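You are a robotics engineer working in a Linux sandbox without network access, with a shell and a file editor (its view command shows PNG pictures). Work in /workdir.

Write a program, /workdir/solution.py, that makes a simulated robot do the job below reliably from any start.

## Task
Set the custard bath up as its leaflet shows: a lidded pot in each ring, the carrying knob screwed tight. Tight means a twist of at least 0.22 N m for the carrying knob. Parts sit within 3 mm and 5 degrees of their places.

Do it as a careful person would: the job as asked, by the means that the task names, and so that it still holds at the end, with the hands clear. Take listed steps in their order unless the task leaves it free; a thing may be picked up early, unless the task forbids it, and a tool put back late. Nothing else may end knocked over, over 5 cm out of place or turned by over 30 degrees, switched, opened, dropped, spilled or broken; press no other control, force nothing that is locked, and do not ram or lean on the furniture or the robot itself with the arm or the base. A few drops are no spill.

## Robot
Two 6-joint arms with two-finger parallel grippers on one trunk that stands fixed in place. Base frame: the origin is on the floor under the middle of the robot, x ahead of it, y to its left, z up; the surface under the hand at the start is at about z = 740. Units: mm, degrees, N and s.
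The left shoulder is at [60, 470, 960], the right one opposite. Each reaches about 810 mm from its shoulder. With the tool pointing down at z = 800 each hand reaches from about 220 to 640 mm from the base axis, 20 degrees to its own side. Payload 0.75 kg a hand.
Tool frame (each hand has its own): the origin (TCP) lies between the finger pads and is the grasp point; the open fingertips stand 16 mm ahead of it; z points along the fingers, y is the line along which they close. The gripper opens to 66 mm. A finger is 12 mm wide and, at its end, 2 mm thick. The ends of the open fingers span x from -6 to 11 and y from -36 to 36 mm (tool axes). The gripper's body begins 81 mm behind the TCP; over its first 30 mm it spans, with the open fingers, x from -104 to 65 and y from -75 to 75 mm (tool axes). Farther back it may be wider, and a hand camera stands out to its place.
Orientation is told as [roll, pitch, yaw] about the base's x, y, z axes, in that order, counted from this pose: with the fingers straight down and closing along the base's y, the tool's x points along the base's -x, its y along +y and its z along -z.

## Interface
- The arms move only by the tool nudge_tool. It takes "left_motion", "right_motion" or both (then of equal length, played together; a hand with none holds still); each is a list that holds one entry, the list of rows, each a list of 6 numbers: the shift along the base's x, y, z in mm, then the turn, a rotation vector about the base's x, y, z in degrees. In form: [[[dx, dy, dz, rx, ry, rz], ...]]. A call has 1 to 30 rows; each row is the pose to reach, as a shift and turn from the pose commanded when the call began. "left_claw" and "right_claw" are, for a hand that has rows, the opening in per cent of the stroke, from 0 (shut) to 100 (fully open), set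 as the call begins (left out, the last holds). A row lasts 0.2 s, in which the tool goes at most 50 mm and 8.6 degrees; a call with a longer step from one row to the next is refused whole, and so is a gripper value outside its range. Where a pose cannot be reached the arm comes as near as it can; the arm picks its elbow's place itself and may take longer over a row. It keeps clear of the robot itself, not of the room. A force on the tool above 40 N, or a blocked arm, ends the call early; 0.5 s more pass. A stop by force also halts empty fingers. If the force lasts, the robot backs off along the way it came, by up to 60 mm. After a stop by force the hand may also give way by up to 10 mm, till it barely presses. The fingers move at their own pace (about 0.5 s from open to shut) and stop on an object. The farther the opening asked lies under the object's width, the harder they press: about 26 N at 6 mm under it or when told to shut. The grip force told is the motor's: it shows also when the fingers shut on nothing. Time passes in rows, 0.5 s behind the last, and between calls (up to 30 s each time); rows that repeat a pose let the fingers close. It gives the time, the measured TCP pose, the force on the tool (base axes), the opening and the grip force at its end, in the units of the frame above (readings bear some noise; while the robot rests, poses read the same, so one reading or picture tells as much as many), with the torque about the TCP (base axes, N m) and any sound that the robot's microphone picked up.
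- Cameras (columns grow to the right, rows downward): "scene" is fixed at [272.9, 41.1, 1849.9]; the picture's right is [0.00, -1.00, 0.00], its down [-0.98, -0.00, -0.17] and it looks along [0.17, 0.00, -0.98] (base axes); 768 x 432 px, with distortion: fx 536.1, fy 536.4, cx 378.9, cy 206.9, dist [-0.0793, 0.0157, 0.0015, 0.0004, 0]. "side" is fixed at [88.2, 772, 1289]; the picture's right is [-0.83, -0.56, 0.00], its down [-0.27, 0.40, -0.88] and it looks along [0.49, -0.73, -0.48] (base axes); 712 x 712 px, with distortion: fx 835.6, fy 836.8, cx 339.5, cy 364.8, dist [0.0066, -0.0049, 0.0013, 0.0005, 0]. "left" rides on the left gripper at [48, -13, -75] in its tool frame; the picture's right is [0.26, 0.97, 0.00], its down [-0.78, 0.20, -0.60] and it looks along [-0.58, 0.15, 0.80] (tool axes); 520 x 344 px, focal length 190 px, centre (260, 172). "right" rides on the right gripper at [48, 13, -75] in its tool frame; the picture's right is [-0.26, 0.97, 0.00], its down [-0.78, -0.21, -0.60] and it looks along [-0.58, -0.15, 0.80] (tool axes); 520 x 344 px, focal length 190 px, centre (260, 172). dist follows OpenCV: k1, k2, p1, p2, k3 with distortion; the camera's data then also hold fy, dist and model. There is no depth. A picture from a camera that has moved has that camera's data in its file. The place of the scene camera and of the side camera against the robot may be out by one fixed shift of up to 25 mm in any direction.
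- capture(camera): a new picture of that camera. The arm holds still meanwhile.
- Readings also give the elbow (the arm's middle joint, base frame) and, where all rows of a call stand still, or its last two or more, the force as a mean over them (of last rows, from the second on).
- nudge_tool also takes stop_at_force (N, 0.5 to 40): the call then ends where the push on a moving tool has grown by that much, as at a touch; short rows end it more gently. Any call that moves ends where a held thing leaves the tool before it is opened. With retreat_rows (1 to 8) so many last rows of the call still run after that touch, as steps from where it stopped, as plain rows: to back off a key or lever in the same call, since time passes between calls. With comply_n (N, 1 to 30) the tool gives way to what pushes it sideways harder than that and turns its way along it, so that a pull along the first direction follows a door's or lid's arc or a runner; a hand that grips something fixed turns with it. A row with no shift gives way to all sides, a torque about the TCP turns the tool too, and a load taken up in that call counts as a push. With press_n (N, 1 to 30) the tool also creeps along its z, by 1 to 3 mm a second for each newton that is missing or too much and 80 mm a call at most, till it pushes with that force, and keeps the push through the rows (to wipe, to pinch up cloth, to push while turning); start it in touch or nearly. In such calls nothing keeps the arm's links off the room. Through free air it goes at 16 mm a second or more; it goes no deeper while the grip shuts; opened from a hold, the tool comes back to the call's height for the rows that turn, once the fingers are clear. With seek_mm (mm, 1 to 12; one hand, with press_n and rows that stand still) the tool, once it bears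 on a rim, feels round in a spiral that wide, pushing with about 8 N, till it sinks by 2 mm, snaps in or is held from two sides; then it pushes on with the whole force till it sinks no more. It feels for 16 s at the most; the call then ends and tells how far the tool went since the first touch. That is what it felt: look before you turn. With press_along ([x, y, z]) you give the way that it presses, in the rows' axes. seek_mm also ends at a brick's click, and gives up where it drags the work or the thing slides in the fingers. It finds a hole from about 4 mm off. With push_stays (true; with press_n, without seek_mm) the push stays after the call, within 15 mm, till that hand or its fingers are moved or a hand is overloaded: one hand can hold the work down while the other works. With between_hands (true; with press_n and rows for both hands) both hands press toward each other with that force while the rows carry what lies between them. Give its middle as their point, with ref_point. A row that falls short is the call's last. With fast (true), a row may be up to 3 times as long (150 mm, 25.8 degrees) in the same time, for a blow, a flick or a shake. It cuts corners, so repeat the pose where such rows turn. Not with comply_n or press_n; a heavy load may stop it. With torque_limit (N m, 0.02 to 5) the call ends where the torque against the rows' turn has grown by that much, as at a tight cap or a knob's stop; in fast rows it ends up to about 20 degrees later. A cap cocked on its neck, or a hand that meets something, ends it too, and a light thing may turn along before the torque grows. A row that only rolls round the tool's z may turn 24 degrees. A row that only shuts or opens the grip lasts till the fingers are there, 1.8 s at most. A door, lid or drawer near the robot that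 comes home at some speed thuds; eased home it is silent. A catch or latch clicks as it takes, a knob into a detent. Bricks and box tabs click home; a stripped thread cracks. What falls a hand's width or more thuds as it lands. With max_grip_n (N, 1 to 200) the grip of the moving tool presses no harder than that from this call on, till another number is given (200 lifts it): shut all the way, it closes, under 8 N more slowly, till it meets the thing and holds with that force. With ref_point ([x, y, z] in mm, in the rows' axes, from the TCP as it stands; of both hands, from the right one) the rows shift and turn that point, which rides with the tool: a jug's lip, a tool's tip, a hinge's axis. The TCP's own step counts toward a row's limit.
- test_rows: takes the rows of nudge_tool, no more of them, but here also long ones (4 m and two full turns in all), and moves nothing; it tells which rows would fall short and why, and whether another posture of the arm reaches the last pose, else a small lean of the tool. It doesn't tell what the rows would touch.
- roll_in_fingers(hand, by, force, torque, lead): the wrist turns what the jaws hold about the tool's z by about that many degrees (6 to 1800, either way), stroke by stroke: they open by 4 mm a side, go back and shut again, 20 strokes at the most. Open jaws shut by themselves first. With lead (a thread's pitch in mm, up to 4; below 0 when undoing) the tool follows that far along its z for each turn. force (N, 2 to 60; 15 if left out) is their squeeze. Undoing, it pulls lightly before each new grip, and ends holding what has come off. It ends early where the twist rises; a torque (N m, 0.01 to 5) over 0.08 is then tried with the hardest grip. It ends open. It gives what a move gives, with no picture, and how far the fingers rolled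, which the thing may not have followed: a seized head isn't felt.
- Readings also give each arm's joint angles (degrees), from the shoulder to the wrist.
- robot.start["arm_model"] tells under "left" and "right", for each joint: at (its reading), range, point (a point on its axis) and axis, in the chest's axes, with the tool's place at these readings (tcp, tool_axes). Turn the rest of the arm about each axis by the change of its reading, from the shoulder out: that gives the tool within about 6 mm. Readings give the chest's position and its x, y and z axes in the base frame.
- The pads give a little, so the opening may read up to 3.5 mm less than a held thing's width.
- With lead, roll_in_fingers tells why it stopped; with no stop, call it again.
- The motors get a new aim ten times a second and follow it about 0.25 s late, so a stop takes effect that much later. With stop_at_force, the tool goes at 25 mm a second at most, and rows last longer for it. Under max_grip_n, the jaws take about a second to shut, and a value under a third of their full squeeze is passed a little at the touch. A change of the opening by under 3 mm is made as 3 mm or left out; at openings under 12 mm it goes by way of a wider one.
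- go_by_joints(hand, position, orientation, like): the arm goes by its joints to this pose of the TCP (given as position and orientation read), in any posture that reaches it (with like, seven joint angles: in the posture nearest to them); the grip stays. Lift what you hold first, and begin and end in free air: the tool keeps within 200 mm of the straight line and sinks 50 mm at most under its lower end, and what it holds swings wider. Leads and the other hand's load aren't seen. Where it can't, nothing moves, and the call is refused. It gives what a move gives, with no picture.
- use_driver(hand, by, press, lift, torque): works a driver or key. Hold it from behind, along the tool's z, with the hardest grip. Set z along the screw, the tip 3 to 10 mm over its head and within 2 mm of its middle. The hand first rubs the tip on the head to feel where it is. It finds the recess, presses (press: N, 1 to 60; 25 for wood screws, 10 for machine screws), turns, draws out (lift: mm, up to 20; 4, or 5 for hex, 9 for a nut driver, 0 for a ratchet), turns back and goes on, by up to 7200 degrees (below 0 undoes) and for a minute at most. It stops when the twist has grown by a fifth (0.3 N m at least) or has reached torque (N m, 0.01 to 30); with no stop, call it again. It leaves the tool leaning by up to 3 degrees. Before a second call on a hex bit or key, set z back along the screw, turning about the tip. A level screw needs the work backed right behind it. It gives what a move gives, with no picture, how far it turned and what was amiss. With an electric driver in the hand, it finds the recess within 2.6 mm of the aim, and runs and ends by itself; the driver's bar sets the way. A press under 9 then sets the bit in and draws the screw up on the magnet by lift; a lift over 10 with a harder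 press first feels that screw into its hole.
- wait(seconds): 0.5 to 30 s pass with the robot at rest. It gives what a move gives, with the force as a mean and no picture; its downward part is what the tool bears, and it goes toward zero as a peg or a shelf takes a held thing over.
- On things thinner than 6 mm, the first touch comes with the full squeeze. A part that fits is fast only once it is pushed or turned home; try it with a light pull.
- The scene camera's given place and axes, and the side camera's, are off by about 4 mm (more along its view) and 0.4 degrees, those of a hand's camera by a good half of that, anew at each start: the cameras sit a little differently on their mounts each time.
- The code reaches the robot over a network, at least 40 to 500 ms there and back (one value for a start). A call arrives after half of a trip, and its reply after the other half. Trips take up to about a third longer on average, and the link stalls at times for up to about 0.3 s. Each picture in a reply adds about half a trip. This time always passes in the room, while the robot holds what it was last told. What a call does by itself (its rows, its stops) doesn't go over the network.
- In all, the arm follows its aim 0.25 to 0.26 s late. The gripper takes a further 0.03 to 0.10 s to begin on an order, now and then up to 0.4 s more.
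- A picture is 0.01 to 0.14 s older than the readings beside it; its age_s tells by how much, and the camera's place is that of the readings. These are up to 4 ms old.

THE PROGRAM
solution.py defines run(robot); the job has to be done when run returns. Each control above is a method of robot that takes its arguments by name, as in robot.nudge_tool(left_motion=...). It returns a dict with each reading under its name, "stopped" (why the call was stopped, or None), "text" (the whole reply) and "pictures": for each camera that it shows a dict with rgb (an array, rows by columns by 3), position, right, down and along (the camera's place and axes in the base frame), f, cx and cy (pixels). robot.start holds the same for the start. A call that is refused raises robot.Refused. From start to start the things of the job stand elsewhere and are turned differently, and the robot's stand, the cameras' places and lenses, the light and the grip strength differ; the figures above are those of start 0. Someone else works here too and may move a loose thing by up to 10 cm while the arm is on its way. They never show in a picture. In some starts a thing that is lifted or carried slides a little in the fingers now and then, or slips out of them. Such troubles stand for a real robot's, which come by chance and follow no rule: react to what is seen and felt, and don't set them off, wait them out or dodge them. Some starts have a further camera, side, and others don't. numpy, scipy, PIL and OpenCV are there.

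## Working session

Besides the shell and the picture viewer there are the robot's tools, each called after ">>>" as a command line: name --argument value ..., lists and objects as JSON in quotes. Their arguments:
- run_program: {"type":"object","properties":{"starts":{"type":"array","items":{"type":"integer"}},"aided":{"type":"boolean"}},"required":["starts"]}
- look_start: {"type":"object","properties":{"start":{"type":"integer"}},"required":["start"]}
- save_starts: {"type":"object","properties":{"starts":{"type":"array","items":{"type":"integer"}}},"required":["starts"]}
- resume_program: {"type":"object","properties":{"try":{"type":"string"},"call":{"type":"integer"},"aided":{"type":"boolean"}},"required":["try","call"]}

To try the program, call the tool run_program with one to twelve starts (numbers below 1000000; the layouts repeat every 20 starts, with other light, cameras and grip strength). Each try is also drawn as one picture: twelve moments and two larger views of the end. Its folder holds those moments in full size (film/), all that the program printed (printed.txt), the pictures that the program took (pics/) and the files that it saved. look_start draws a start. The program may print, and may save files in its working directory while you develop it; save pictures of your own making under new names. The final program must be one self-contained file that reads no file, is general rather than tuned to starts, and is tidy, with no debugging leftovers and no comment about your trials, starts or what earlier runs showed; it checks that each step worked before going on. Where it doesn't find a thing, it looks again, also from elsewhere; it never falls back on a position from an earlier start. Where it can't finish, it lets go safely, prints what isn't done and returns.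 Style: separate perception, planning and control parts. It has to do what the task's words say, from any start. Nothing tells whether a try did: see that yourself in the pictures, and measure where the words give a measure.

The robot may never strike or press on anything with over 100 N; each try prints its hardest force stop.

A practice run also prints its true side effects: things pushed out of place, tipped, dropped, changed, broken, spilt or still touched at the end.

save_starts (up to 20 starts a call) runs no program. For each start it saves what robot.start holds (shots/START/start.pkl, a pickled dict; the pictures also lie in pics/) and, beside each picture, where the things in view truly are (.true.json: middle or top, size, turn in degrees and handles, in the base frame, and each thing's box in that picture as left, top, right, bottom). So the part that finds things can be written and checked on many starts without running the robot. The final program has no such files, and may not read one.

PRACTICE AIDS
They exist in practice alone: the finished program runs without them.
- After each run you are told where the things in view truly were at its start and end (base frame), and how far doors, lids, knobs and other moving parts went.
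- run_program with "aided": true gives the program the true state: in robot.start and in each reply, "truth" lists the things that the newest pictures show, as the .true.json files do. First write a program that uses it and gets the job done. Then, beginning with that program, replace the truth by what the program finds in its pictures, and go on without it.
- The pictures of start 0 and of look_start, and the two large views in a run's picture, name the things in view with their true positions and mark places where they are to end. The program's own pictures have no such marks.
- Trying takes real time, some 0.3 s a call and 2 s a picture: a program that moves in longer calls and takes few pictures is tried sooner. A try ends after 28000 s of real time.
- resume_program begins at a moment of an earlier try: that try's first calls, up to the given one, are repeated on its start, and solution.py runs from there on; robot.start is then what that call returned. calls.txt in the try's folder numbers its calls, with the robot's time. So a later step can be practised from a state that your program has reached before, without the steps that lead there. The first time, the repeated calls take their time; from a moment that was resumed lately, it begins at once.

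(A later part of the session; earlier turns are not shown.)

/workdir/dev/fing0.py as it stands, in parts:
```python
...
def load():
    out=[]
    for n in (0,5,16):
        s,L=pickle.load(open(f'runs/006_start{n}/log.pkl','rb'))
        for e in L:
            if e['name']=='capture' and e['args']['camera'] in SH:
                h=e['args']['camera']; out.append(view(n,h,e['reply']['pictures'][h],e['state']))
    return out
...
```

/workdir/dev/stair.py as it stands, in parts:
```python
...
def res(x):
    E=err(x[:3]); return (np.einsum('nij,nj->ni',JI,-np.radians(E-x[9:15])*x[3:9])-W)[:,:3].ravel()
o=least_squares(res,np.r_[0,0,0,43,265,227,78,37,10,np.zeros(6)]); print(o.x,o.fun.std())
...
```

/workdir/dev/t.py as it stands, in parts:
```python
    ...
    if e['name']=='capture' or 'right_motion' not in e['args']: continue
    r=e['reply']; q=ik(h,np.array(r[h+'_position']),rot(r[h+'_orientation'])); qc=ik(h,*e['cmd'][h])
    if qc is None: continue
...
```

View /workdir/dev/a.png

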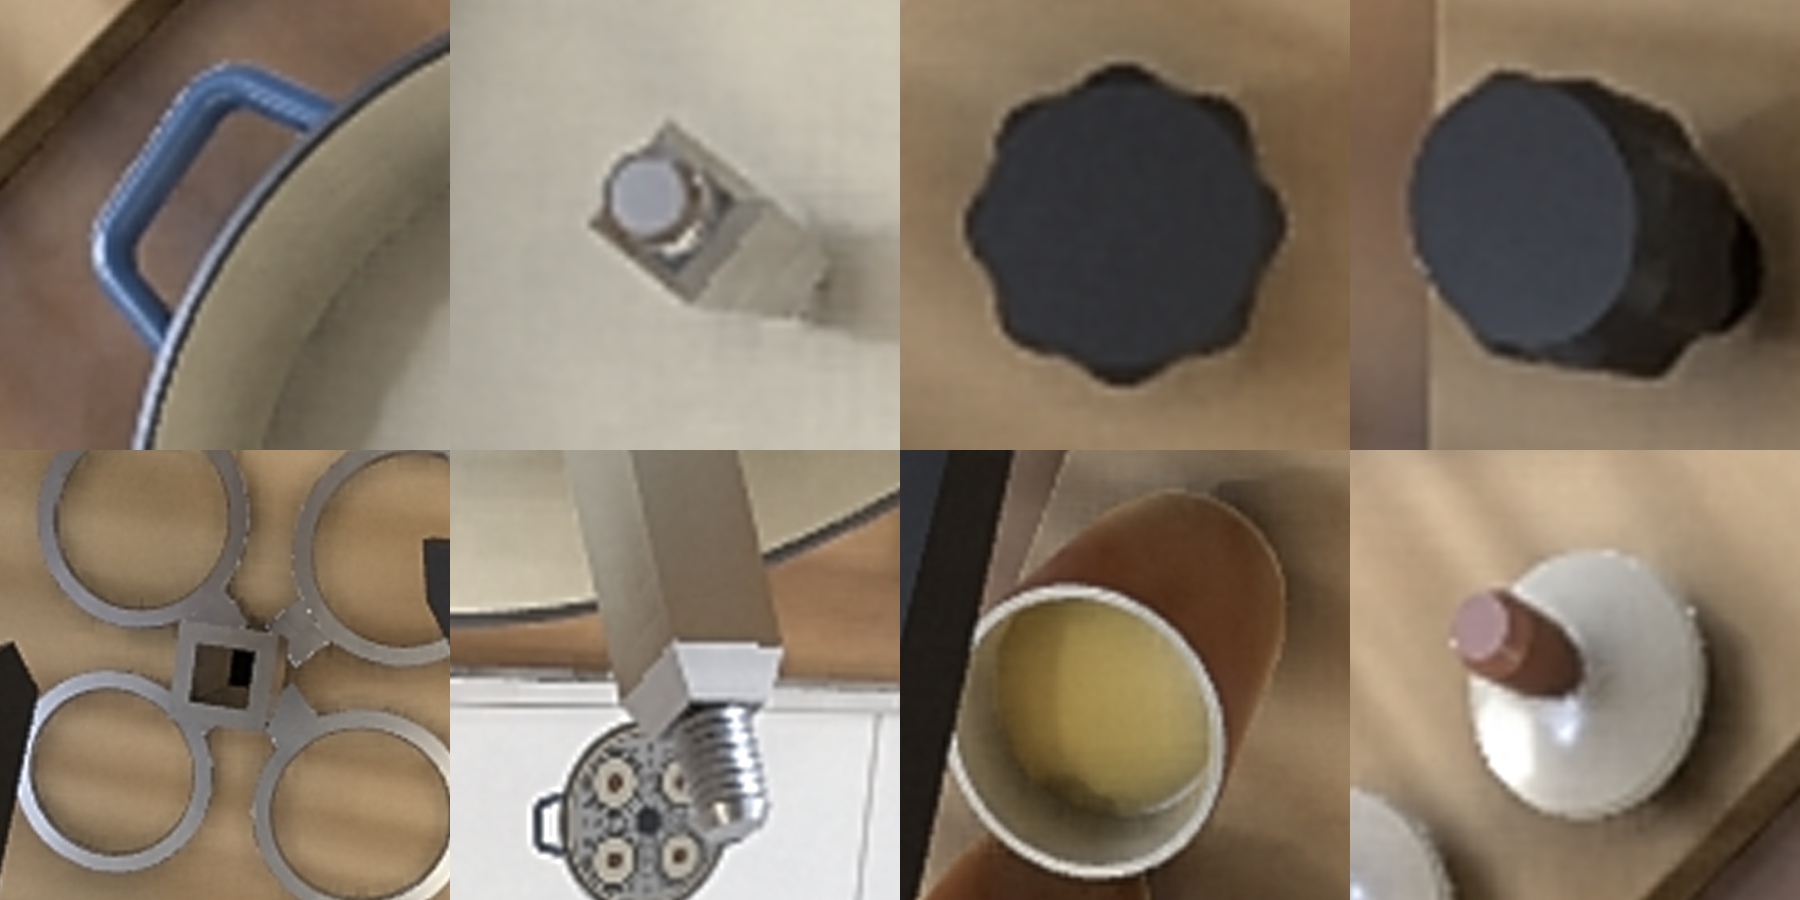

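```bash
cd /workdir; mkdir -p src; cat > src/00_head.py <<'E'
"""Sets the custard bath up: trivet, sleeve, ring holder and knob on the pan's post, then four lidded pots.

The parts of this file are geometry, perception, planning, control and the job's steps.
Lengths are in mm and angles in radians, in the robot's base frame unless another frame is named.
"""
import itertools
from dataclasses import dataclass

import cv2
import numpy as np
from scipy.spatial.transform import Rotation
E
cat > src/10_geometry.py <<'E'
# ======================================================================================================
# Geometry: poses, the arms and the shapes of the parts
# ======================================================================================================

DEG = np.pi / 180
UP = np.array([0., 0., 1.])
HANDS = ('left', 'right')
SIDE = {'left': 1, 'right': -1}
SHOULDER = {hand: np.array([60., 470. * SIDE[hand], 960.]) for hand in HANDS}
UPPER_ARM, ELBOW_CRANK = np.hypot(300, 59.55), np.arctan2(59.55, 300)
FOREARM, HAND_LENGTH = 300., 199.74
JOINT_LOW = np.array([-175, -104, 2, -175, -105, -175]) * DEG
JOINT_HIGH = np.array([175, 70, 178, 175, 126, 175]) * DEG
FINGERS_DOWN = np.diag([-1., 1., -1.])
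FULL_OPENING = 66.
TABLE_Z, BOARD_Z = 740., 750.


def norm(v):
    return np.linalg.norm(v, axis=-1)


def unit(v):
    return v / (norm(v)[..., None] + 1e-12)


def wrap(angle, period=2 * np.pi):
    return (angle + period / 2) % period - period / 2


def bearing(v):
    return np.arctan2(v[1], v[0])


def heading(angle):
    return np.array([np.cos(angle), np.sin(angle), 0.])


def skew(v):
    return np.array([[0, -v[2], v[1]], [v[2], 0, -v[0]], [-v[1], v[0], 0]])


def turn(vector):
    """The rotation matrix of a rotation vector."""
    angle, k = np.linalg.norm(vector) + 1e-12, skew(vector)
    return np.eye(3) + np.sin(angle) / angle * k + (1 - np.cos(angle)) / angle ** 2 * k @ k


def turn_of(matrix):
    return Rotation.from_matrix(matrix).as_rotvec()


def turn_y(angle):
    c, s = np.cos(angle), np.sin(angle)
    return np.array([[c, 0, s], [0, 1, 0], [-s, 0, c]])


def turn_z(angle):
    c, s = np.cos(angle), np.sin(angle)
    return np.array([[c, -s, 0], [s, c, 0], [0, 0, 1]])


class Pose:
    """A position p and axes R. `a @ b` chains two poses, `a(points)` takes points out of a's frame."""

    def __init__(self, p=(0, 0, 0), R=np.eye(3)):
        self.p, self.R = np.array(p, float), R

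    def __matmul__(self, other):
        return Pose(self.p + self.R @ other.p, self.R @ other.R)

    def __call__(self, points):
        return np.asarray(points) @ self.R.T + self.p

    @property
    def inverse(self):
        return Pose(-self.R.T @ self.p, self.R.T)

    @property
    def yaw(self):
        return np.arctan2(self.R[1, 0] - self.R[0, 1], self.R[0, 0] + self.R[1, 1])

    @property
    def tilt(self):
        return np.arccos(np.clip(self.R[2, 2], -1, 1))

    def shifted(self, shift):
        return Pose(self.p + shift, self.R)

    def at_height(self, z):
        return Pose((self.p[0], self.p[1], z), self.R)

    def moved(self, step):
        """This pose after a step: a shift and a turn about its own origin, both in the outer axes."""
        return Pose(self.p + step[:3], turn(step[3:]) @ self.R)

    def step_to(self, other):
        return np.r_[other.p - self.p, turn_of(other.R @ self.R.T)]


def carry_step(axes, lever):
    """Maps a step given in `axes` to the step, in outer axes, of a point that rides along at `lever`."""
    return np.block([[axes, -skew(lever) @ axes], [np.zeros((3, 3)), axes]])


def arm_chain(hand, q):
    """The tool's pose at joint angles q, with a point on each joint's axis and that axis."""
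    waist = turn_z(q[0])
    elbow = SHOULDER[hand] + waist @ turn_y(q[1] + ELBOW_CRANK)[:, 2] * UPPER_ARM
    forearm = waist @ turn_y(q[1] + q[2]) @ turn_z(q[3])
    wrist = elbow + forearm[:, 2] * FOREARM
    axes = forearm @ turn_y(q[4]) @ turn_z(q[5])
    return (Pose(wrist + axes[:, 2] * HAND_LENGTH, axes),
            np.array([SHOULDER[hand], SHOULDER[hand], elbow, wrist, wrist, wrist]),
            np.array([UP, waist[:, 1], waist[:, 1], forearm[:, 2], forearm[:, 1], axes[:, 2]]))


def tool_at(hand, q):
    return arm_chain(hand, q)[0]


def arm_jacobian(hand, q):
    tool, points, axes = arm_chain(hand, q)
    return np.c_[np.cross(axes, tool.p - points), axes].T


def wrist_vector(hand, tool):
    return tool.p - tool.R[:, 2] * HAND_LENGTH - SHOULDER[hand]


def joints_for(hand, tool):
    """Joint angles for a tool pose, elbow up; the arm is simply stretched if the pose is too far away."""
    wrist = wrist_vector(hand, tool)
    span = min(norm(wrist), UPPER_ARM + FOREARM - 1e-3)
    lift = np.arccos((UPPER_ARM ** 2 + span ** 2 - FOREARM ** 2) / (2 * UPPER_ARM * span))
    inner = np.arccos((UPPER_ARM ** 2 + FOREARM ** 2 - span ** 2) / (2 * UPPER_ARM * FOREARM))
    shoulder = np.arctan2(norm(wrist[:2]), wrist[2]) - lift - ELBOW_CRANK
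    elbow = np.pi - inner + ELBOW_CRANK
    rest = (turn_z(bearing(wrist)) @ turn_y(shoulder + elbow)).T @ tool.R
    return np.array([bearing(wrist), shoulder, elbow, bearing(rest[:, 2]),
                     np.arccos(np.clip(rest[2, 2], -1, 1)), np.arctan2(rest[2, 1], -rest[2, 0])])


def weight_torques(hand, q):
    """How hard the arm's own weight pulls on each joint, in rough units of about one."""
    tool, points, axes = arm_chain(hand, q)
    pull = np.cross(tool.R[:, 2], -UP)
    elbow = np.sin(q[1] + q[2]) + .3 * pull @ axes[1]
    return np.array([0, 1.4 * np.sin(q[1] + ELBOW_CRANK) + elbow, elbow, pull @ axes[3], pull @ axes[4], 0])


def tool_axes(azimuth, lean, camera_ahead=False):
    """Fingers pointing down and leaning towards `azimuth`, closing across that direction."""
    return turn_z(azimuth) @ turn_y(-lean) @ FINGERS_DOWN @ turn_z(np.pi * camera_ahead)


def section(corners, lobes=0, depth=0.):
    """A cross-section of radius one, round or with lobes."""
    a = np.arange(corners) * 2 * np.pi / corners
    return np.c_[np.cos(a), np.sin(a)] * (1 - depth * np.sin(lobes * a / 2) ** 2)[:, None]


SQUARE = np.array([[1., 1.], [-1., 1.], [-1., -1.], [1., -1.]])


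def sweep(cross_section, profile, place=Pose()):
    """A surface through scaled cross-sections.

    The profile runs from the foot outward, up and inward. Each of its points is (radius, z) and may add
    the material from there on; such a point is also a line that shows where it is no outline.
    """
    grid = place([np.c_[cross_section * point[0], np.full(len(cross_section), point[1])] for point in profile])
    materials = list(itertools.accumulate((point[2:] for point in profile), lambda old, new: new or old))
    return grid, [m[0] for m in materials[:-1]], [len(point) > 2 for point in profile]


def rod(start, end, radius, material):
    along = np.subtract(end, start)
    z = unit(along)
    x = unit(np.cross(UP, z))
    return sweep(section(16), [(radius, 0, material), (radius, norm(along))], Pose(start, np.c_[x, np.cross(z, x), z]))


class Mesh:
    """Flat four-cornered faces, and the edges between them."""

    def __init__(self, *sweeps):
        faces, materials, edges, neighbours, marked = [], [], [], [], []
        for grid, row_materials, row_marks in sweeps:
            first, count = len(faces), grid.shape[1]
            for i, j in itertools.product(range(len(grid) - 1), range(count)):
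                k, face = (j + 1) % count, first + i * count + j
                faces.append([grid[i, j], grid[i, k], grid[i + 1, k], grid[i + 1, j]])
                materials.append(row_materials[i])
                edges.append([grid[i, k], grid[i + 1, k]])
                neighbours.append([face, first + i * count + k])
                marked.append(False)
                if i:
                    edges.append([grid[i, j], grid[i, k]])
                    neighbours.append([face, face - count])
                    marked.append(row_marks[i])
        self.faces, self.materials = np.array(faces), np.array(materials)
        self.edges, self.neighbours, self.marked = np.array(edges), np.array(neighbours), np.array(marked)
        self.centres = self.faces.mean(1)
        self.areas = np.cross(self.faces[:, 2] - self.faces[:, 0], self.faces[:, 3] - self.faces[:, 1]) / 2
        self.middle = (self.faces.min((0, 1)) + self.faces.max((0, 1))) / 2
        self.extent = norm(self.faces - self.middle).max()

    def facing(self, eye):
        return ((eye - self.centres) * self.areas).sum(1) > 0

    def outline(self, eye):
        """Numbers of the edges that show as lines from `eye`, unless something lies before them."""
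        first, second = self.facing(eye)[self.neighbours].T
        return np.flatnonzero((first != second) | (self.marked & first))

    def hides(self, eye, points):
        """Which of the points lie behind this mesh as seen from `eye`."""
        rays = points - eye
        hidden = norm(np.cross(unit(rays), self.middle - eye)) < self.extent
        if hidden.any():
            front = self.facing(eye)
            corners = self.faces[front] - eye
            walls = np.cross(corners, np.roll(corners, -1, axis=1))
            normals = unit(self.areas[front])
            behind = (normals @ rays[hidden].T) < (normals * corners[:, 0]).sum(1)[:, None] - .2
            hidden[hidden] = (behind & (walls @ rays[hidden].T <= 0).all(1)).any(0)
        return hidden
E
cat > src/15_parts.py <<'E'
POST_TOP = 123.5
RING_CENTRES = [np.array([41. * x, 41. * y, 0.]) for x in (1, -1) for y in (1, -1)]


def pan_mesh():
    bowl = sweep(section(96), [(97, 0, 'blue'), (105, 39.5), (105.5, 41), (105, 42, 'black'), (103.2, 42),
                               (102.6, 40.2, 'cream'), (95, 4), (7, 4)])
    post = sweep(SQUARE, [(6, 4, 'steel'), (6, 108.2, 'steel'), (3.8, 112.4), (0, 112.4)])
    stud = sweep(section(16), [(3.9, 112.4, 'steel'), (3.9, 121.5), (2.9, 123.5, 'steel'), (0, 123.5)])
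    bends = np.array([(103, -30, 33), (131, -22, 35), (131, 22, 35), (103, 30, 33)])
    handles = [rod(a * (s, s, 1), b * (s, s, 1), 4, 'blue') for s in (1, -1) for a, b in zip(bends, bends[1:])]
    return Mesh(bowl, post, stud, *handles)


def trivet_mesh():
    plate = sweep(section(96), [(13.2, 6, 'steel'), (91.1, 6), (91.1, 9.2), (50, 9.2), (13.2, 9.2)])
    hub = sweep(section(32), [(13.2, 9.2, 'steel'), (13.2, 27, 'steel'), (8.85, 27, 'black'), (8.85, 0)])
    return Mesh(plate, hub)


def sleeve_mesh():
    return Mesh(sweep(section(32), [(9, 0, 'red'), (14.2, 0), (14.2, 15), (9.86, 15, 'red'), (9, 0)]))


def holder_mesh():
    ring = [(28.46, 0, 'steel'), (33.65, 0), (33.65, 3), (28.46, 3), (28.46, 0), (33.65, 0)]
    tube = sweep(SQUARE, [(10.55, 0, 'steel'), (10.55, 66, 'steel'), (6.2, 66, 'black'), (6.2, 0)])
    return Mesh(tube, *(sweep(section(40), ring, Pose(centre)) for centre in RING_CENTRES))


def knob_mesh():
    boss = sweep(section(24), [(0, 0, 'black'), (10, 0), (10, 11)])
    head = sweep(section(48, 8, .12), [(0, 11, 'black'), (19, 11), (19, 26), (10, 26)])
    top = sweep(section(32), [(16.7, 26, 'black'), (16.1, 29), (0, 29)])
    return Mesh(boss, head, top)


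def pot_mesh():
    return Mesh(sweep(section(48), [(0, 0, 'clay'), (22, 0), (25, 8), (26, 25), (26, 45), (25.4, 56.5),
                                    (25.3, 58, 'white'), (23.1, 58, 'white'), (23.5, 38, 'custard'), (0, 38)]))


def lid_mesh():
    plate = sweep(section(48), [(0, 0, 'white'), (21, 0), (22, 6), (26.8, 6), (26.8, 8.5), (6, 13)])
    bud = sweep(section(24), [(6, 13, 'clay'), (8.5, 22), (8.5, 26), (6.5, 30), (0, 30)])
    return Mesh(plate, bud)


@dataclass(frozen=True, eq=False)
class Kind:
    """What is known of a sort of part. Its frame stands in the middle of its foot, z up."""
    name: str
    mesh: Mesh
    radius: float
    height: float
    period: float = 0.      # the turn after which it looks the same again; 0 if it is round


PAN = Kind('pan', pan_mesh(), 106, 123.5, np.pi)
TRIVET = Kind('trivet', trivet_mesh(), 91, 27)
SLEEVE = Kind('sleeve', sleeve_mesh(), 14.5, 15)
HOLDER = Kind('holder', holder_mesh(), 92, 66, np.pi / 2)
KNOB = Kind('knob', knob_mesh(), 19, 29, np.pi / 4)
POT = Kind('pot', pot_mesh(), 26, 58)
LID = Kind('lid', lid_mesh(), 27, 30)
E
cat > src/20_picture.py <<'E'
# ======================================================================================================
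# Perception: pictures, fitting shapes to them, and the estimate of where everything is
# ======================================================================================================

DIRECTIONS = 8

# One finger in the tool frame, y counted outward from half the opening: its straight edges and its convex pieces.
FINGER_EDGES = np.array([[(8.34, .3, 15.77), (16.87, 17.18, -25)], [(8.34, .17, 15.77), (-1.69, -.04, 15.29)],
                         [(-1.69, -.04, 15.29), (-22.39, 5.45, -45)]])
FINGER_PIECES = [np.array(piece, float) for piece in (
    [(8.4, 0, 16), (-1.7, 0, 16), (20, 4.5, -39), (20, 23, -39), (-27, 6.6, -58), (-27, 24, -58)],
    [(x, y, z) for x, z in ((20, -39), (24.5, -46), (26, -51), (24.5, -56), (-27, -58)) for y in (5.5, 24.5)],
    [(x, y, z) for x in (-27, 21) for y in (7, 24.5) for z in (-58, -78)])]


def finger_points(points, side, opening):
    return points * (1, side, 1) + (0, side * opening / 2, 0)


class Picture:
    """One camera picture with its lens."""

    def __init__(self, shot):
        self.rgb = np.asarray(shot['rgb'], np.float32)
        self.given_pose = Pose(shot['position'], turn(turn_of(np.c_[shot['right'], shot['down'], shot['along']])))
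        self.focal = np.array([shot['f'], shot.get('fy', shot['f'])])
        self.centre = np.array([shot['cx'], shot['cy']]) - .5
        self.distortion = shot.get('dist')
        self.clear = np.zeros(self.rgb.shape[:2], np.uint8)
        self.clear[3:-3, 3:-3] = 1
        self._lines = {}

    def project(self, points):
        """Pixels of points given in the camera's frame."""
        flat = points[..., :2] / np.maximum(points[..., 2:], 2.)
        if self.distortion is not None:
            k1, k2, p1, p2, k3 = self.distortion
            x, y = flat[..., 0], flat[..., 1]
            r2 = np.minimum(x * x + y * y, 2.)
            flat = flat * (1 + r2 * (k1 + r2 * (k2 + r2 * k3)))[..., None] + np.stack(
                [2 * p1 * x * y + p2 * (r2 + 2 * x * x), p1 * (r2 + 2 * y * y) + 2 * p2 * x * y], -1)
        return flat * self.focal + self.centre

    def project_edges(self, pose, points, tangents):
        """Pixels and normals of a body's edge points, and how the pixels follow a step of its pose."""
        places = pose(points)
        pixels = self.project(places)
        by_shift = np.stack([self.project(places + .01 * axis) - pixels for axis in np.eye(3)], -1) / .01
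        along = unit(np.einsum('nij,nj->ni', by_shift, tangents @ pose.R.T))
        by_turn = np.cross((places - pose.p)[:, None], by_shift)
        return pixels, along[:, ::-1] * (1, -1), np.concatenate([by_shift, by_turn], -1)

    def cover(self, points, margin=3):
        """Leaves out what lies behind a convex body, given by points in the camera's frame."""
        hull = cv2.convexHull(np.clip(self.project(points), -5000, 5000).round().astype(np.int32))
        cv2.fillConvexPoly(self.clear, hull, 0)
        cv2.polylines(self.clear, [hull], True, 0, 2 * margin)

    def cells(self, pixels):
        """Rows and columns of pixels; those outside the picture land on its border, which is never clear."""
        rows, columns = self.clear.shape
        return (np.clip(pixels[..., 1] + .5, 0, rows - 1).astype(np.intp),
                np.clip(pixels[..., 0] + .5, 0, columns - 1).astype(np.intp))

    def shows(self, points):
        return self.clear[self.cells(self.project(points))] > 0

    def line_strength(self, pixels, normals, slack):
        """From 0 to 1: how clearly a line with that normal passes within `slack` pixels of each pixel."""
        if not self._lines:
            smooth = cv2.GaussianBlur(self.rgb, (0, 0), .6)
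            gx, gy = (cv2.Scharr(smooth, cv2.CV_32F, *order) / 32 for order in ((1, 0), (0, 1)))
            xx, xy, yy = (gx * gx).sum(2), (gx * gy).sum(2), (gy * gy).sum(2)
            slopes = np.float32([np.sqrt(np.maximum(c * c * xx + 2 * c * s * xy + s * s * yy, 0))
                                 for c, s, _ in map(heading, np.arange(DIRECTIONS) * np.pi / DIRECTIONS)])
            excess = np.maximum(slopes - 1.5 * np.roll(slopes, DIRECTIONS // 2, 0), 0)
            self._lines[0] = excess ** 2 / (excess ** 2 + 8 ** 2)
        if slack not in self._lines:
            disc = cv2.getStructuringElement(cv2.MORPH_ELLIPSE, (2 * slack + 1,) * 2)
            self._lines[slack] = np.array([cv2.GaussianBlur(cv2.dilate(layer, disc), (0, 0), .5 * slack)
                                           for layer in self._lines[0]])
        direction = np.round(np.arctan2(normals[..., 1], normals[..., 0]) / np.pi * DIRECTIONS).astype(int)
        rows, columns = self.cells(pixels)
        return np.where(self.clear[rows, columns], self._lines[slack][direction % DIRECTIONS, rows, columns], .25)

    def nearest_lines(self, pixels, normals, reach):
        """How far along each normal the best line within `reach` lies, and from 0 to 1 how clear it is."""
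        steps = np.arange(-reach - 1, reach + 1.01, .25)
        across = pixels[:, None] + normals[:, None] * steps[:, None]
        along = (normals[:, ::-1] * (1, -1))[:, None]
        colours = sum(cv2.remap(self.rgb, np.float32(across + k * along), None, cv2.INTER_CUBIC,
                                borderMode=cv2.BORDER_REPLICATE) for k in (-1, 0, 1)) / 3
        slope = norm(colours[:, 6:] - colours[:, :-6])
        before, middle, after, steps = slope[:, :-2], slope[:, 1:-1], slope[:, 2:], steps[4:-4]
        peaks = middle * ((middle > before) & (middle >= after))
        best = np.arange(len(pixels)), (np.minimum(peaks, 50) * np.exp(-1.4 * (steps / reach) ** 2)).argmax(1)
        bend = np.minimum(before[best] - 2 * middle[best] + after[best], -1e-6)
        offsets = steps[best[1]] + .25 * np.clip(.5 * (before[best] - after[best]) / bend, -1, 1)
        return offsets, np.clip((peaks[best] - 8) / 16, 0, 1) * self.clear[self.cells(pixels)]


def spread_evenly(sizes, count):
    """Picks `count` places along pieces of these sizes: the number of each one's piece and how far along it."""
    ends = np.cumsum(sizes)
    marks = (np.arange(count) + .5) * np.sum(sizes) / max(count, 1)
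    pieces = np.searchsorted(ends, marks)
    return pieces, 1 - (ends[pieces] - marks) / sizes[pieces]


def unhidden(points, bodies):
    """Which points can be seen past the bodies, given as (mesh, pose); all in the camera's frame."""
    seen = np.ones(len(points), bool)
    for mesh, pose in bodies:
        back = pose.inverse
        seen[seen] = ~mesh.hides(back.p, back(points[seen]))
    return seen


def edge_samples(picture, mesh, pose, others=(), most=260):
    """Points and tangents along the lines by which a mesh shows in a picture, and the share of them in sight."""
    edges = mesh.edges[mesh.outline(pose.inverse.p)]
    rays = unit(pose(edges))
    lengths = norm(rays[:, 1] - rays[:, 0]) * picture.focal[0]
    pieces, along = spread_evenly(lengths, int(min(lengths.sum() / 2, most)))
    tangents = edges[pieces, 1] - edges[pieces, 0]
    points = edges[pieces, 0] + tangents * along[:, None]
    own = unhidden(pose(points), [(mesh, pose)])
    points, tangents = points[own], unit(tangents[own])
    seen = picture.shows(pose(points))
    seen[seen] = unhidden(pose(points[seen]), others)
    return points[seen], tangents[seen], seen.sum() / max(len(seen), 1)


@dataclass
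class Fit:
    """A body's pose in a camera's frame. The edges cost (step' weight step) / 2 - pull' step for a step from it."""
    pose: Pose
    weight: np.ndarray
    pull: np.ndarray
    support: float      # the share of the edge points that lie on a line
    surprise: float     # the distance from the expected pose, in standard deviations


def coarse_steps(picture, pose, covariance, points, tangents, count=3):
    """The likeliest steps from an expected pose that bring the edge points near lines, and how near."""
    pixels, normals, motion = picture.project_edges(pose, points, tangents)
    common = motion.mean(0)
    spread = common @ covariance @ common.T + .1 * np.eye(2)
    gain = covariance @ common.T @ np.linalg.inv(spread)
    across = np.einsum('ni,nij->nj', normals, motion)
    left_over = np.einsum('ni,ij,nj->n', across, covariance - gain @ common @ covariance, across)
    slack = int(np.clip(1.5 * np.sqrt(max(left_over.mean(), 0)), 1, 4))
    reach = int(np.clip(3.5 * np.sqrt(spread.diagonal().max()), 2, 70))
    axis = np.arange(-reach, reach + 1, 1 + reach // 30)
    shifts = np.stack(np.meshgrid(axis, axis), -1)
    few = slice(None, None, 1 + len(points) // 120)
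    places = pixels[few] + np.einsum('nij,abj->abni', motion[few] @ gain, shifts)
    score = picture.line_strength(places, normals[few], slack).mean(2)
    score = np.float32(score - .004 * np.einsum('abi,ij,abj->ab', shifts, np.linalg.inv(spread), shifts))
    peaks = (score == cv2.dilate(score, np.ones((3, 3)))) & (score > score.max() - .12)
    return [gain @ shift for shift in shifts[peaks][np.argsort(-score[peaks])[:count]]], slack


def refine(picture, expected, covariance, points, tangents, step, slack):
    """Draws the edge points onto the nearest lines, beginning at `step` from the expected pose."""
    prior = np.linalg.inv(covariance)
    for reach in [slack + 3, slack + 2, slack + 2] + [3] * (slack - 1) + [2, 2]:
        pose = expected.moved(step)
        pixels, normals, motion = picture.project_edges(pose, points, tangents)
        offsets, clearness = picture.nearest_lines(pixels, normals, reach)
        # Light and blur shift or swell all of a body's lines together; three more unknowns stand for that.
        swell = np.tanh(((pixels - pixels.mean(0)) * normals).sum(1) / 3)
        rows = np.c_[np.einsum('ni,nij->nj', normals, motion), normals, swell]
        change = np.zeros(9)
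        for _ in range(4):
            trust = clearness / (1 + ((offsets - rows @ change) / (reach / 3)) ** 2) ** 2 / .6 ** 2
            weight = rows.T @ (rows * trust[:, None]) + np.diag([0] * 6 + [1 / .2 ** 2] * 3)
            pull = rows.T @ (trust * offsets)
            change = np.linalg.solve(weight + np.pad(prior, (0, 3)), pull - np.pad(prior @ step, (0, 3)))
        step = step + change[:6]
    shared = weight[:6, 6:] @ np.linalg.inv(weight[6:, 6:])
    in_sight = max(picture.clear[picture.cells(pixels)].sum(), .6 * len(points))
    support = (np.minimum(2 * clearness, 1) * (abs(offsets - rows @ change) < .8)).sum() / in_sight
    return Fit(pose, weight[:6, :6] - shared @ weight[6:, :6], pull[:6] - shared @ pull[6:], support,
               np.sqrt(step @ prior @ step))


def fit_mesh(picture, mesh, expected, covariance, others):
    """Fits a mesh to the picture near its expected pose. Gives None if too little of it is in sight."""
    points, tangents, share = edge_samples(picture, mesh, expected, others)
    if len(points) < 14 or share < .15:
        return None
    steps, slack = coarse_steps(picture, expected, covariance, points, tangents)
    fits = []
    for step in steps:
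        if norm(step[:3]) > 2:
            points, tangents, share = edge_samples(picture, mesh, expected.moved(step), others)
        if len(points) >= 14 and share > (.15 if norm(step[:3]) < 6 else .35):
            fits.append(refine(picture, expected, covariance, points, tangents, step, slack))
    return max(fits, key=lambda fit: fit.support - .005 * fit.surprise ** 2, default=None)


def fit_fingers(picture, mount, opening):
    """Fits the fingers' edges; the fit's pose is that of the tool in the frame of its camera."""
    edges = np.concatenate([finger_points(FINGER_EDGES, side, opening) for side in (1, -1)])
    tangents = edges[:, 1] - edges[:, 0]
    pieces, along = spread_evenly(norm(tangents), 120)
    points = edges[pieces, 0] + tangents[pieces] * (.05 + .9 * along[:, None])
    expected = mount.inverse
    root = carry_step(np.eye(3), expected.p) * [1.6, 1.6, 3.2, .15 * DEG, .15 * DEG, .3 * DEG]
    model = (picture, expected, root @ root.T, points, unit(tangents[pieces]))
    steps, slack = coarse_steps(*model)
    return max((refine(*model, step, slack + 3) for step in steps), key=lambda fit: fit.support)
E
cat > src/30_estimate.py <<'E'
# How far an arm's readings may be from the truth: joint offsets, bending under the arm's weight, the hand's
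# seat on the wrist, the shoulder's place, and a rest that changes as the arm moves.
JOINT_OFFSETS, BENDING, HAND_SEAT, ARM_SEAT, REST = (slice(6 * i, 6 * i + 6) for i in range(5))
ARM_DOUBT = np.r_[np.array([.6, .6, .6, 2, 2, 2]) * DEG, np.array([0, .3, .5, 1, 1, 0]) * DEG,
                  [1.5] * 3, [1 * DEG] * 3, [3] * 3, [.3 * DEG] * 3, [.7] * 3, [.15 * DEG] * 3]


def doubt(sideways, height, tilt, yaw):
    """Standard deviations of a pose; the angles are given in degrees."""
    return np.array([sideways, sideways, height, tilt * DEG, tilt * DEG, yaw * DEG])


class Part:
    """One thing of the job. Its anchor is a pose in the base frame, or in the frame of the hand that holds it."""

    def __init__(self, kind, slots):
        self.kind, self.slots = kind, slots
        self.anchor, self.hand = Pose(), None
        self.fitted = False


class Estimate:
    """A Kalman filter over the errors of both arms' readings and the poses of all parts."""

    def __init__(self):
        self.mean, self.covariance = np.zeros(0), np.zeros((0, 0))
        self.arm_slots = {hand: self._extend(ARM_DOUBT) for hand in HANDS}
        self.joints, self.openings, self.mounts = {}, {}, {}
        self.parts = []

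    def _extend(self, deviations):
        slots = np.arange(len(deviations)) + len(self.mean)
        self.mean = np.pad(self.mean, (0, len(slots)))
        self.covariance = np.pad(self.covariance, (0, len(slots)))
        self.covariance[slots, slots] = deviations ** 2
        return slots

    # -- the arms

    def note_reading(self, hand, joints, opening):
        if hand in self.joints:
            step = tool_at(hand, self.joints[hand]).step_to(tool_at(hand, joints))
            kept = np.exp(-norm(step[:3]) / 200 - norm(step[3:]) / (50 * DEG))
            slots = self.arm_slots[hand][REST]
            self.mean[slots] *= kept
            self.covariance[slots] *= kept
            self.covariance[:, slots] *= kept
            self.covariance[slots, slots] += (1 - kept ** 2) * ARM_DOUBT[REST] ** 2
        self.joints[hand], self.openings[hand] = joints, opening

    def note_load(self, hand, share=1.):
        """The load on a hand has changed, and so has the way the arm bends."""
        slots = self.arm_slots[hand][REST]
        self.covariance[slots, slots] += (share * ARM_DOUBT[REST]) ** 2

    def tool(self, hand, joints=None):
        """Where the tool truly is at these joint readings, or at the latest."""
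        joints = self.joints[hand] if joints is None else joints
        errors = self.mean[self.arm_slots[hand]]
        pose = tool_at(hand, joints + errors[JOINT_OFFSETS] + errors[BENDING] * weight_torques(hand, joints))
        seat = Pose(SHOULDER[hand]).moved(errors[ARM_SEAT]) @ Pose(-SHOULDER[hand])
        return (seat @ pose @ Pose().moved(errors[HAND_SEAT])).moved(errors[REST])

    def joints_to_reach(self, hand, goal, near=None):
        """The joint readings at which the tool truly is at `goal`."""
        joints = joints_for(hand, goal)
        for _ in range(3):
            joints = joints_for(hand, tool_at(hand, joints).moved(self.tool(hand, joints).step_to(goal)))
        return joints if near is None else near + wrap(joints - near)

    def _riding(self, hand, point):
        """How the step of a point that rides with the tool follows from the unknowns."""
        tool, joints = self.tool(hand), self.joints[hand]
        by_joint = arm_jacobian(hand, joints)
        rows = np.zeros((6, len(self.mean)))
        rows[:, self.arm_slots[hand]] = carry_step(np.eye(3), point - tool.p) @ np.c_[
            by_joint, by_joint * weight_torques(hand, joints), carry_step(tool.R, np.zeros(3)),
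            carry_step(np.eye(3), tool.p - SHOULDER[hand]), np.eye(6)]
        return rows

    def camera(self, hand):
        return self.tool(hand) @ self.mounts[hand]

    # -- the parts

    def add(self, kind, pose, deviations):
        part = Part(kind, self._extend(np.zeros(6)))
        self.parts.append(part)
        self.put(part, pose, deviations)
        return part

    def put(self, part, pose, deviations, hand=None):
        """Starts a part's estimate afresh at a pose in the base frame; it rides with `hand` from now on."""
        frame = self.tool(hand).inverse if hand else Pose()
        part.anchor, part.hand = frame @ pose, hand
        self.mean[part.slots] = 0
        self.covariance[part.slots] = 0
        self.covariance[:, part.slots] = 0
        self.loosen([part], deviations)

    def loosen(self, parts, deviations, pivot=None):
        """The parts may have moved together by so much, in the axes of `pivot` and about its origin."""
        pivot = pivot or Pose(self.pose(parts[0]).p)
        root = np.zeros((len(self.mean), 6))
        for part in parts:
            frame = self.tool(part.hand).R.T if part.hand else np.eye(3)
            root[part.slots] = carry_step(frame @ pivot.R, frame @ (self.pose(part).p - pivot.p)) * deviations
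        self.covariance += root @ root.T

    def grip(self, part):
        """The pose of a held part in the tool's frame."""
        return part.anchor.moved(self.mean[part.slots])

    def pose(self, part):
        return self.tool(part.hand) @ self.grip(part) if part.hand else self.grip(part)

    # -- pictures from the hands

    def _seen_from(self, hand, part):
        """A part's pose in the frame of a hand's camera, and how its step follows from the unknowns."""
        camera, pose = self.camera(hand), self.pose(part)
        rows = -self._riding(hand, pose.p)
        rows[:, part.slots] = np.eye(6)
        if part.hand:
            rows += self._riding(part.hand, pose.p)
            rows[:, part.slots] = carry_step(self.tool(part.hand).R, np.zeros(3))
        return camera.inverse @ pose, carry_step(camera.R.T, np.zeros(3)) @ rows

    def bodies(self, camera, but=()):
        return [(part.kind.mesh, camera.inverse @ self.pose(part)) for part in self.parts if part not in but]

    def fit(self, hand, picture, part):
        expected, rows = self._seen_from(hand, part)
        if expected.p[2] < 20 or norm(expected.p) > 250 + 3 * part.kind.radius:
            return None
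        covariance = rows @ self.covariance @ rows.T + np.diag(doubt(.3, .3, .2, .2) ** 2)
        return fit_mesh(picture, part.kind.mesh, expected, covariance, self.bodies(self.camera(hand), [part]))

    def absorb(self, hand, part, fit):
        before = self.mean
        for _ in range(3):
            expected, rows = self._seen_from(hand, part)
            shared = self.covariance @ rows.T
            gain = shared @ np.linalg.inv(np.eye(6) + fit.weight @ (rows @ shared + FIT_NOISE))
            wanted = expected.step_to(fit.pose) + rows @ (self.mean - before)
            self.mean = before + gain @ (fit.pull + fit.weight @ wanted)
        self.covariance -= gain @ fit.weight @ shared.T
        self.covariance = (self.covariance + self.covariance.T) / 2

    def cover_fingers(self, hand, picture):
        for piece, side in itertools.product(FINGER_PIECES, (1, -1)):
            picture.cover(self.mounts[hand].inverse(finger_points(piece, side, self.openings[hand])))

    def observe(self, hand, picture):
        """Corrects the estimate by a picture from a hand.

        Gives for each part in sight whether it was found about where it was expected.
        """
        self.cover_fingers(hand, picture)
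        found = {}
        waiting = sorted(self.parts, key=lambda part: -part.kind.radius / norm(self._seen_from(hand, part)[0].p))
        for least_support in (.7, .55):
            for part in waiting:
                fit = self.fit(hand, picture, part)
                if fit is not None:
                    found[part] = fit.support > least_support and fit.surprise < 5
                    if found[part]:
                        self.absorb(hand, part, fit)
            waiting = [part for part in waiting if not found.get(part)]
        return found


FIT_NOISE = np.diag(doubt(.15, .2, .25, .25) ** 2)
E
cat > dev/lib.py <<'E'
"""loads src/*.py as one module plus dev helpers"""
import glob,sys,types,pickle
def source(upto='99'): return '\n\n\n'.join(open(f).read().strip('\n') for f in sorted(glob.glob('/workdir/src/*.py')) if f.split('/')[-1][:2]<=upto)+'\n'
for _f in sorted(glob.glob('/workdir/src/*.py')): exec(compile(open(_f).read(),_f,'exec'),globals())
np.set_printoptions(precision=2,suppress=True,linewidth=200)
def read_pose(h,r): return Pose(r[h+'_position'],Rotation.from_euler('xyz',r[h+'_orientation'],degrees=True).as_matrix()@FINGERS_DOWN)
def overlay(E,h,pic,found=None,s=2,cam=None):
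    im=cv2.resize(pic.rgb.astype(np.uint8),None,fx=s,fy=s,interpolation=cv2.INTER_CUBIC)[...,::-1].copy()
    cs,_=cv2.findContours(cv2.resize(pic.clear,None,fx=s,fy=s,interpolation=cv2.INTER_NEAREST),cv2.RETR_LIST,cv2.CHAIN_APPROX_SIMPLE); cv2.drawContours(im,cs,-1,(255,128,0),1)
    cam=cam or E.camera(h)
    for p in E.parts:
        rel=cam.inverse@E.pose(p)
        if rel.p[2]<10: continue
        P,T,sh=edge_samples(pic,p.kind.mesh,rel,E.bodies(cam,[p]))
        f=(found or {}).get(p); c=(0,255,0) if f else (255,255,0) if f is None else (0,0,255)
        for u in pic.project(rel(P)): cv2.circle(im,tuple(((u+.5)*s-.5).round().astype(int)),1 if s>2 else 0,c,-1 if s>2 else 2)
    return im
E
cat > dev/t1.py <<'E'
from lib import *
import time
def views():
    out=[]
    s,L=pickle.load(open('runs/003_start0/log.pkl','rb')); st=s
    for i,(n,t,k,r) in enumerate(L):
        if n!='capture': st=r
        elif k['camera'] in HANDS: out.append((f'3_{i}',k['camera'],r['pictures'][k['camera']],st))
    s,L=pickle.load(open('runs/004_start0/log.pkl','rb'))
    for i,e in enumerate(L):
        if e['name']=='capture' and e['args']['camera'] in HANDS: h=e['args']['camera']; out.append((f'4_{i}',h,e['reply']['pictures'][h],e['state']))
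    return s,out
def world(s,shift=(12,-9)):
    E=Estimate(); rs=np.random.RandomState(0)
    W=[(PAN,(546,-28,740),-86),(HOLDER,(610,-385,750),-90),(KNOB,(640,-235,750),-90),(TRIVET,(584,329,750),0),(SLEEVE,(601,181,750),0)]
    W+=[(POT,(x,y,750),0) for x,y in((540,-230),(455,-230),(455,-315),(455,-400))]+[(LID,(x,y,750),0) for x,y in((494,195),(420,210),(431,294),(443,378))]
    for k,p,y in W: E.add(k,Pose(p+np.r_[shift+rs.randn(2)*2,0],turn_z((y+rs.randn()*3)*DEG)),doubt(4,.2,.1,6 if k.period else .1))
    E.loosen(E.parts,doubt(15,0,0,.5))
    for h in HANDS:
        pic=Picture(s['pictures'][h]); m=read_pose(h,s).inverse@pic.given_pose; f=fit_fingers(pic,m,66); E.mounts[h]=f.pose.inverse; print(h,f.support,f.surprise,E.mounts[h].p)
    return E
if __name__=='__main__':
    s,V=views(); E=world(s); of=E.fit; log=[]
    def fit(h,p,part):
        f=of(h,p,part)
        if f: log.append(f'{part.kind.name[:3]} {f.support:.2f}/{f.surprise:.1f}')
        return f
    E.fit=fit
    for n,h,p,st in V:
        t=time.time(); log.clear(); E.note_reading(h,joints_for(h,read_pose(h,st)),st[h+'_gripper_width']); pic=Picture(p); f=E.observe(h,pic)
        print(n,h[0],f'{time.time()-t:.1f}',' '.join(log)); cv2.imwrite(f'/tmp/ov_{n}.png',overlay(E,h,pic,f))
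    for p in E.parts: print(p.kind.name,E.pose(p).p,round(E.pose(p).yaw/DEG,1))
E
python dev/t1.py | cut -c1-170
```

```text
left 0.975 2.769303384754233 [ 45.93 -14.56 -70.84]
right 0.9813573201497395 1.4976665985337771 [ 45.98  13.16 -73.52]
3_5 l 0.1 tri 0.97/1.3 sle 1.00/0.8
3_8 l 0.1 tri 0.93/0.5 sle 1.00/0.4
3_11 l 0.1 tri 0.92/2.5 sle 1.00/1.4
3_16 l 0.1 tri 0.93/2.1 pan 0.84/0.6 sle 1.00/0.5
3_19 l 0.1 tri 0.97/1.1 pan 0.83/1.6 sle 0.99/0.7
3_22 l 0.1 tri 0.92/1.5 pan 0.86/0.7 sle 0.97/1.0
3_27 l 0.1 tri 0.90/2.3 lid 0.94/1.4 lid 0.85/0.6 lid 0.99/1.0 lid 1.00/0.7
3_30 l 0.1 tri 0.79/2.0 lid 0.90/0.8 lid 0.89/1.4 lid 0.95/0.9
3_33 l 0.1 tri 0.81/0.6 lid 0.87/0.5 lid 0.88/1.0 lid 1.00/0.8
3_38 l 0.1 pan 0.87/1.7 tri 0.99/1.9 lid 1.00/0.4 lid 1.00/1.0
3_41 l 0.1 pan 0.83/1.1 tri 0.98/1.0 lid 1.00/0.4 lid 1.00/0.9
3_44 l 0.1 pan 0.80/0.9 tri 0.99/1.0 lid 1.00/0.3 lid 1.00/0.6
3_50 r 0.1 hol 0.86/1.4 kno 0.54/1.2 kno 0.54/1.2
3_53 r 0.1 hol 0.81/0.4 kno 0.59/1.2 kno 0.59/1.2
3_56 r 0.1 hol 0.86/0.8 kno 0.51/0.4 kno 0.51/0.4
3_61 r 0.1 hol 0.94/2.9 kno 0.63/0.4 kno 0.63/0.4
3_64 r 0.1 hol 0.94/1.2 kno 0.57/0.9 kno 0.57/0.9
3_67 r 0.1 hol 0.85/2.2 kno 0.54/1.2 kno 0.54/1.2
3_72 r 0.1 hol 0.89/0.8 pan 0.65/0.6 pot 0.90/2.0 pot 0.86/1.1 pot 0.89/1.9 pot 0.78/0.7 pan 0.63/0.5
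3_75 r 0.1 hol 0.91/1.3 pot 0.87/2.5 pot 0.83/0.9 pot 0.91/1.4 pot 0.83/0.3
3_78 r 0.1 hol 0.93/0.5 pot 0.87/1.3 pot 0.84/1.4 pot 0.90/0.4 kno 0.65/0.6 kno 0.65/0.6
3_83 r 0.1 pan 0.83/1.5 hol 0.93/0.9 pot 0.83/0.7
3_86 r 0.1 pan 0.82/0.6 hol 0.93/0.6 pot 0.85/0.5
3_89 r 0.1 pan 0.75/2.3 hol 0.96/1.4 pot 0.91/0.6 pot 0.87/0.7
4_195 r 0.1 pan 0.69/1.8 hol 0.90/1.3 pot 0.86/1.1 pot 0.92/1.0 pot 0.89/1.2 pot 0.93/0.6 pan 0.76/1.0
4_199 r 0.0 pan 0.83/1.2 hol 0.86/0.5
4_203 r 0.1 pan 0.85/0.4 hol 0.93/1.2 pot 0.91/1.1 pot 0.87/1.3 pot 0.78/0.5
4_207 r 0.1 pan 0.78/0.9 hol 0.90/0.7 pot 0.86/0.4 pot 0.93/0.7 pot 0.87/0.8 pot 0.83/0.4
4_211 r 0.1 pan 0.84/0.5 hol 0.95/1.4 pot 0.91/1.0 pot 0.88/0.6 pot 0.89/0.9
4_215 r 0.0 pan 0.87/1.5
4_219 r 0.0 pan 0.83/1.9
4_223 r 0.0 pan 0.81/0.9 hol 0.85/1.1
4_227 r 0.1 pan 0.90/1.2 hol 0.92/0.9
4_230 r 0.1 pan 0.87/1.3 tri 0.90/1.9
4_234 r 0.1 pan 0.84/1.6 tri 0.94/3.0
4_238 r 0.1 pan 0.89/1.6 tri 0.77/1.7 lid 0.84/1.6
4_243 r 0.1 pan 0.93/1.8 tri 0.91/2.2 kno 0.65/0.7 kno 0.65/0.7
4_247 r 0.0 pan 0.95/1.2 tri 0.89/1.0
4_253 r 0.1 pan 0.91/2.3 pot 0.95/1.7 pot 0.86/1.1
4_255 r 0.1 pan 0.88/0.8 tri 1.00/1.9
4_259 r 0.1 hol 0.98/1.1 pan 0.74/0.5 pot 0.85/1.1 pot 0.93/1.1 kno 0.49/0.9 kno 0.49/0.9
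4_261 r 0.1 hol 0.88/0.6 pan 0.93/0.8 pot 0.83/1.1 kno 0.44/1.2 kno 0.44/1.2
4_264 r 0.1 hol 0.93/1.4 pan 0.65/1.6 pot 0.89/1.2 pot 0.86/1.1 pot 0.96/1.1 kno 0.60/0.8 pan 0.65/1.4 kno 0.60/0.6
4_266 r 0.1 hol 0.89/1.5 pan 0.69/0.8 pot 0.88/1.1 pot 0.96/0.6 pot 0.95/0.8 kno 0.69/0.8 pan 0.68/1.1 kno 0.68/0.7
pan [546.28 -26.59 739.65] -85.0
holder [ 611.34 -382.74  750.03] -89.8
knob [ 640.52 -232.98  750.  ] -90.9
trivet [582.55 330.85 750.44] 4.4
sleeve [600.29 181.71 750.06] 1.3
pot [ 540.78 -228.44  749.99] -0.6
pot [ 456.16 -228.81  750.  ] -7.6
pot [ 456.21 -313.34  750.01] -2.2
pot [ 456.6  -398.02  750.09] 0.2
lid [493.03 195.71 749.85] 4.4
lid [419.12 210.57 749.91] -2.6
lid [430.09 295.34 750.04] 0.5
lid [441.4  380.1  749.93] -1.1
```

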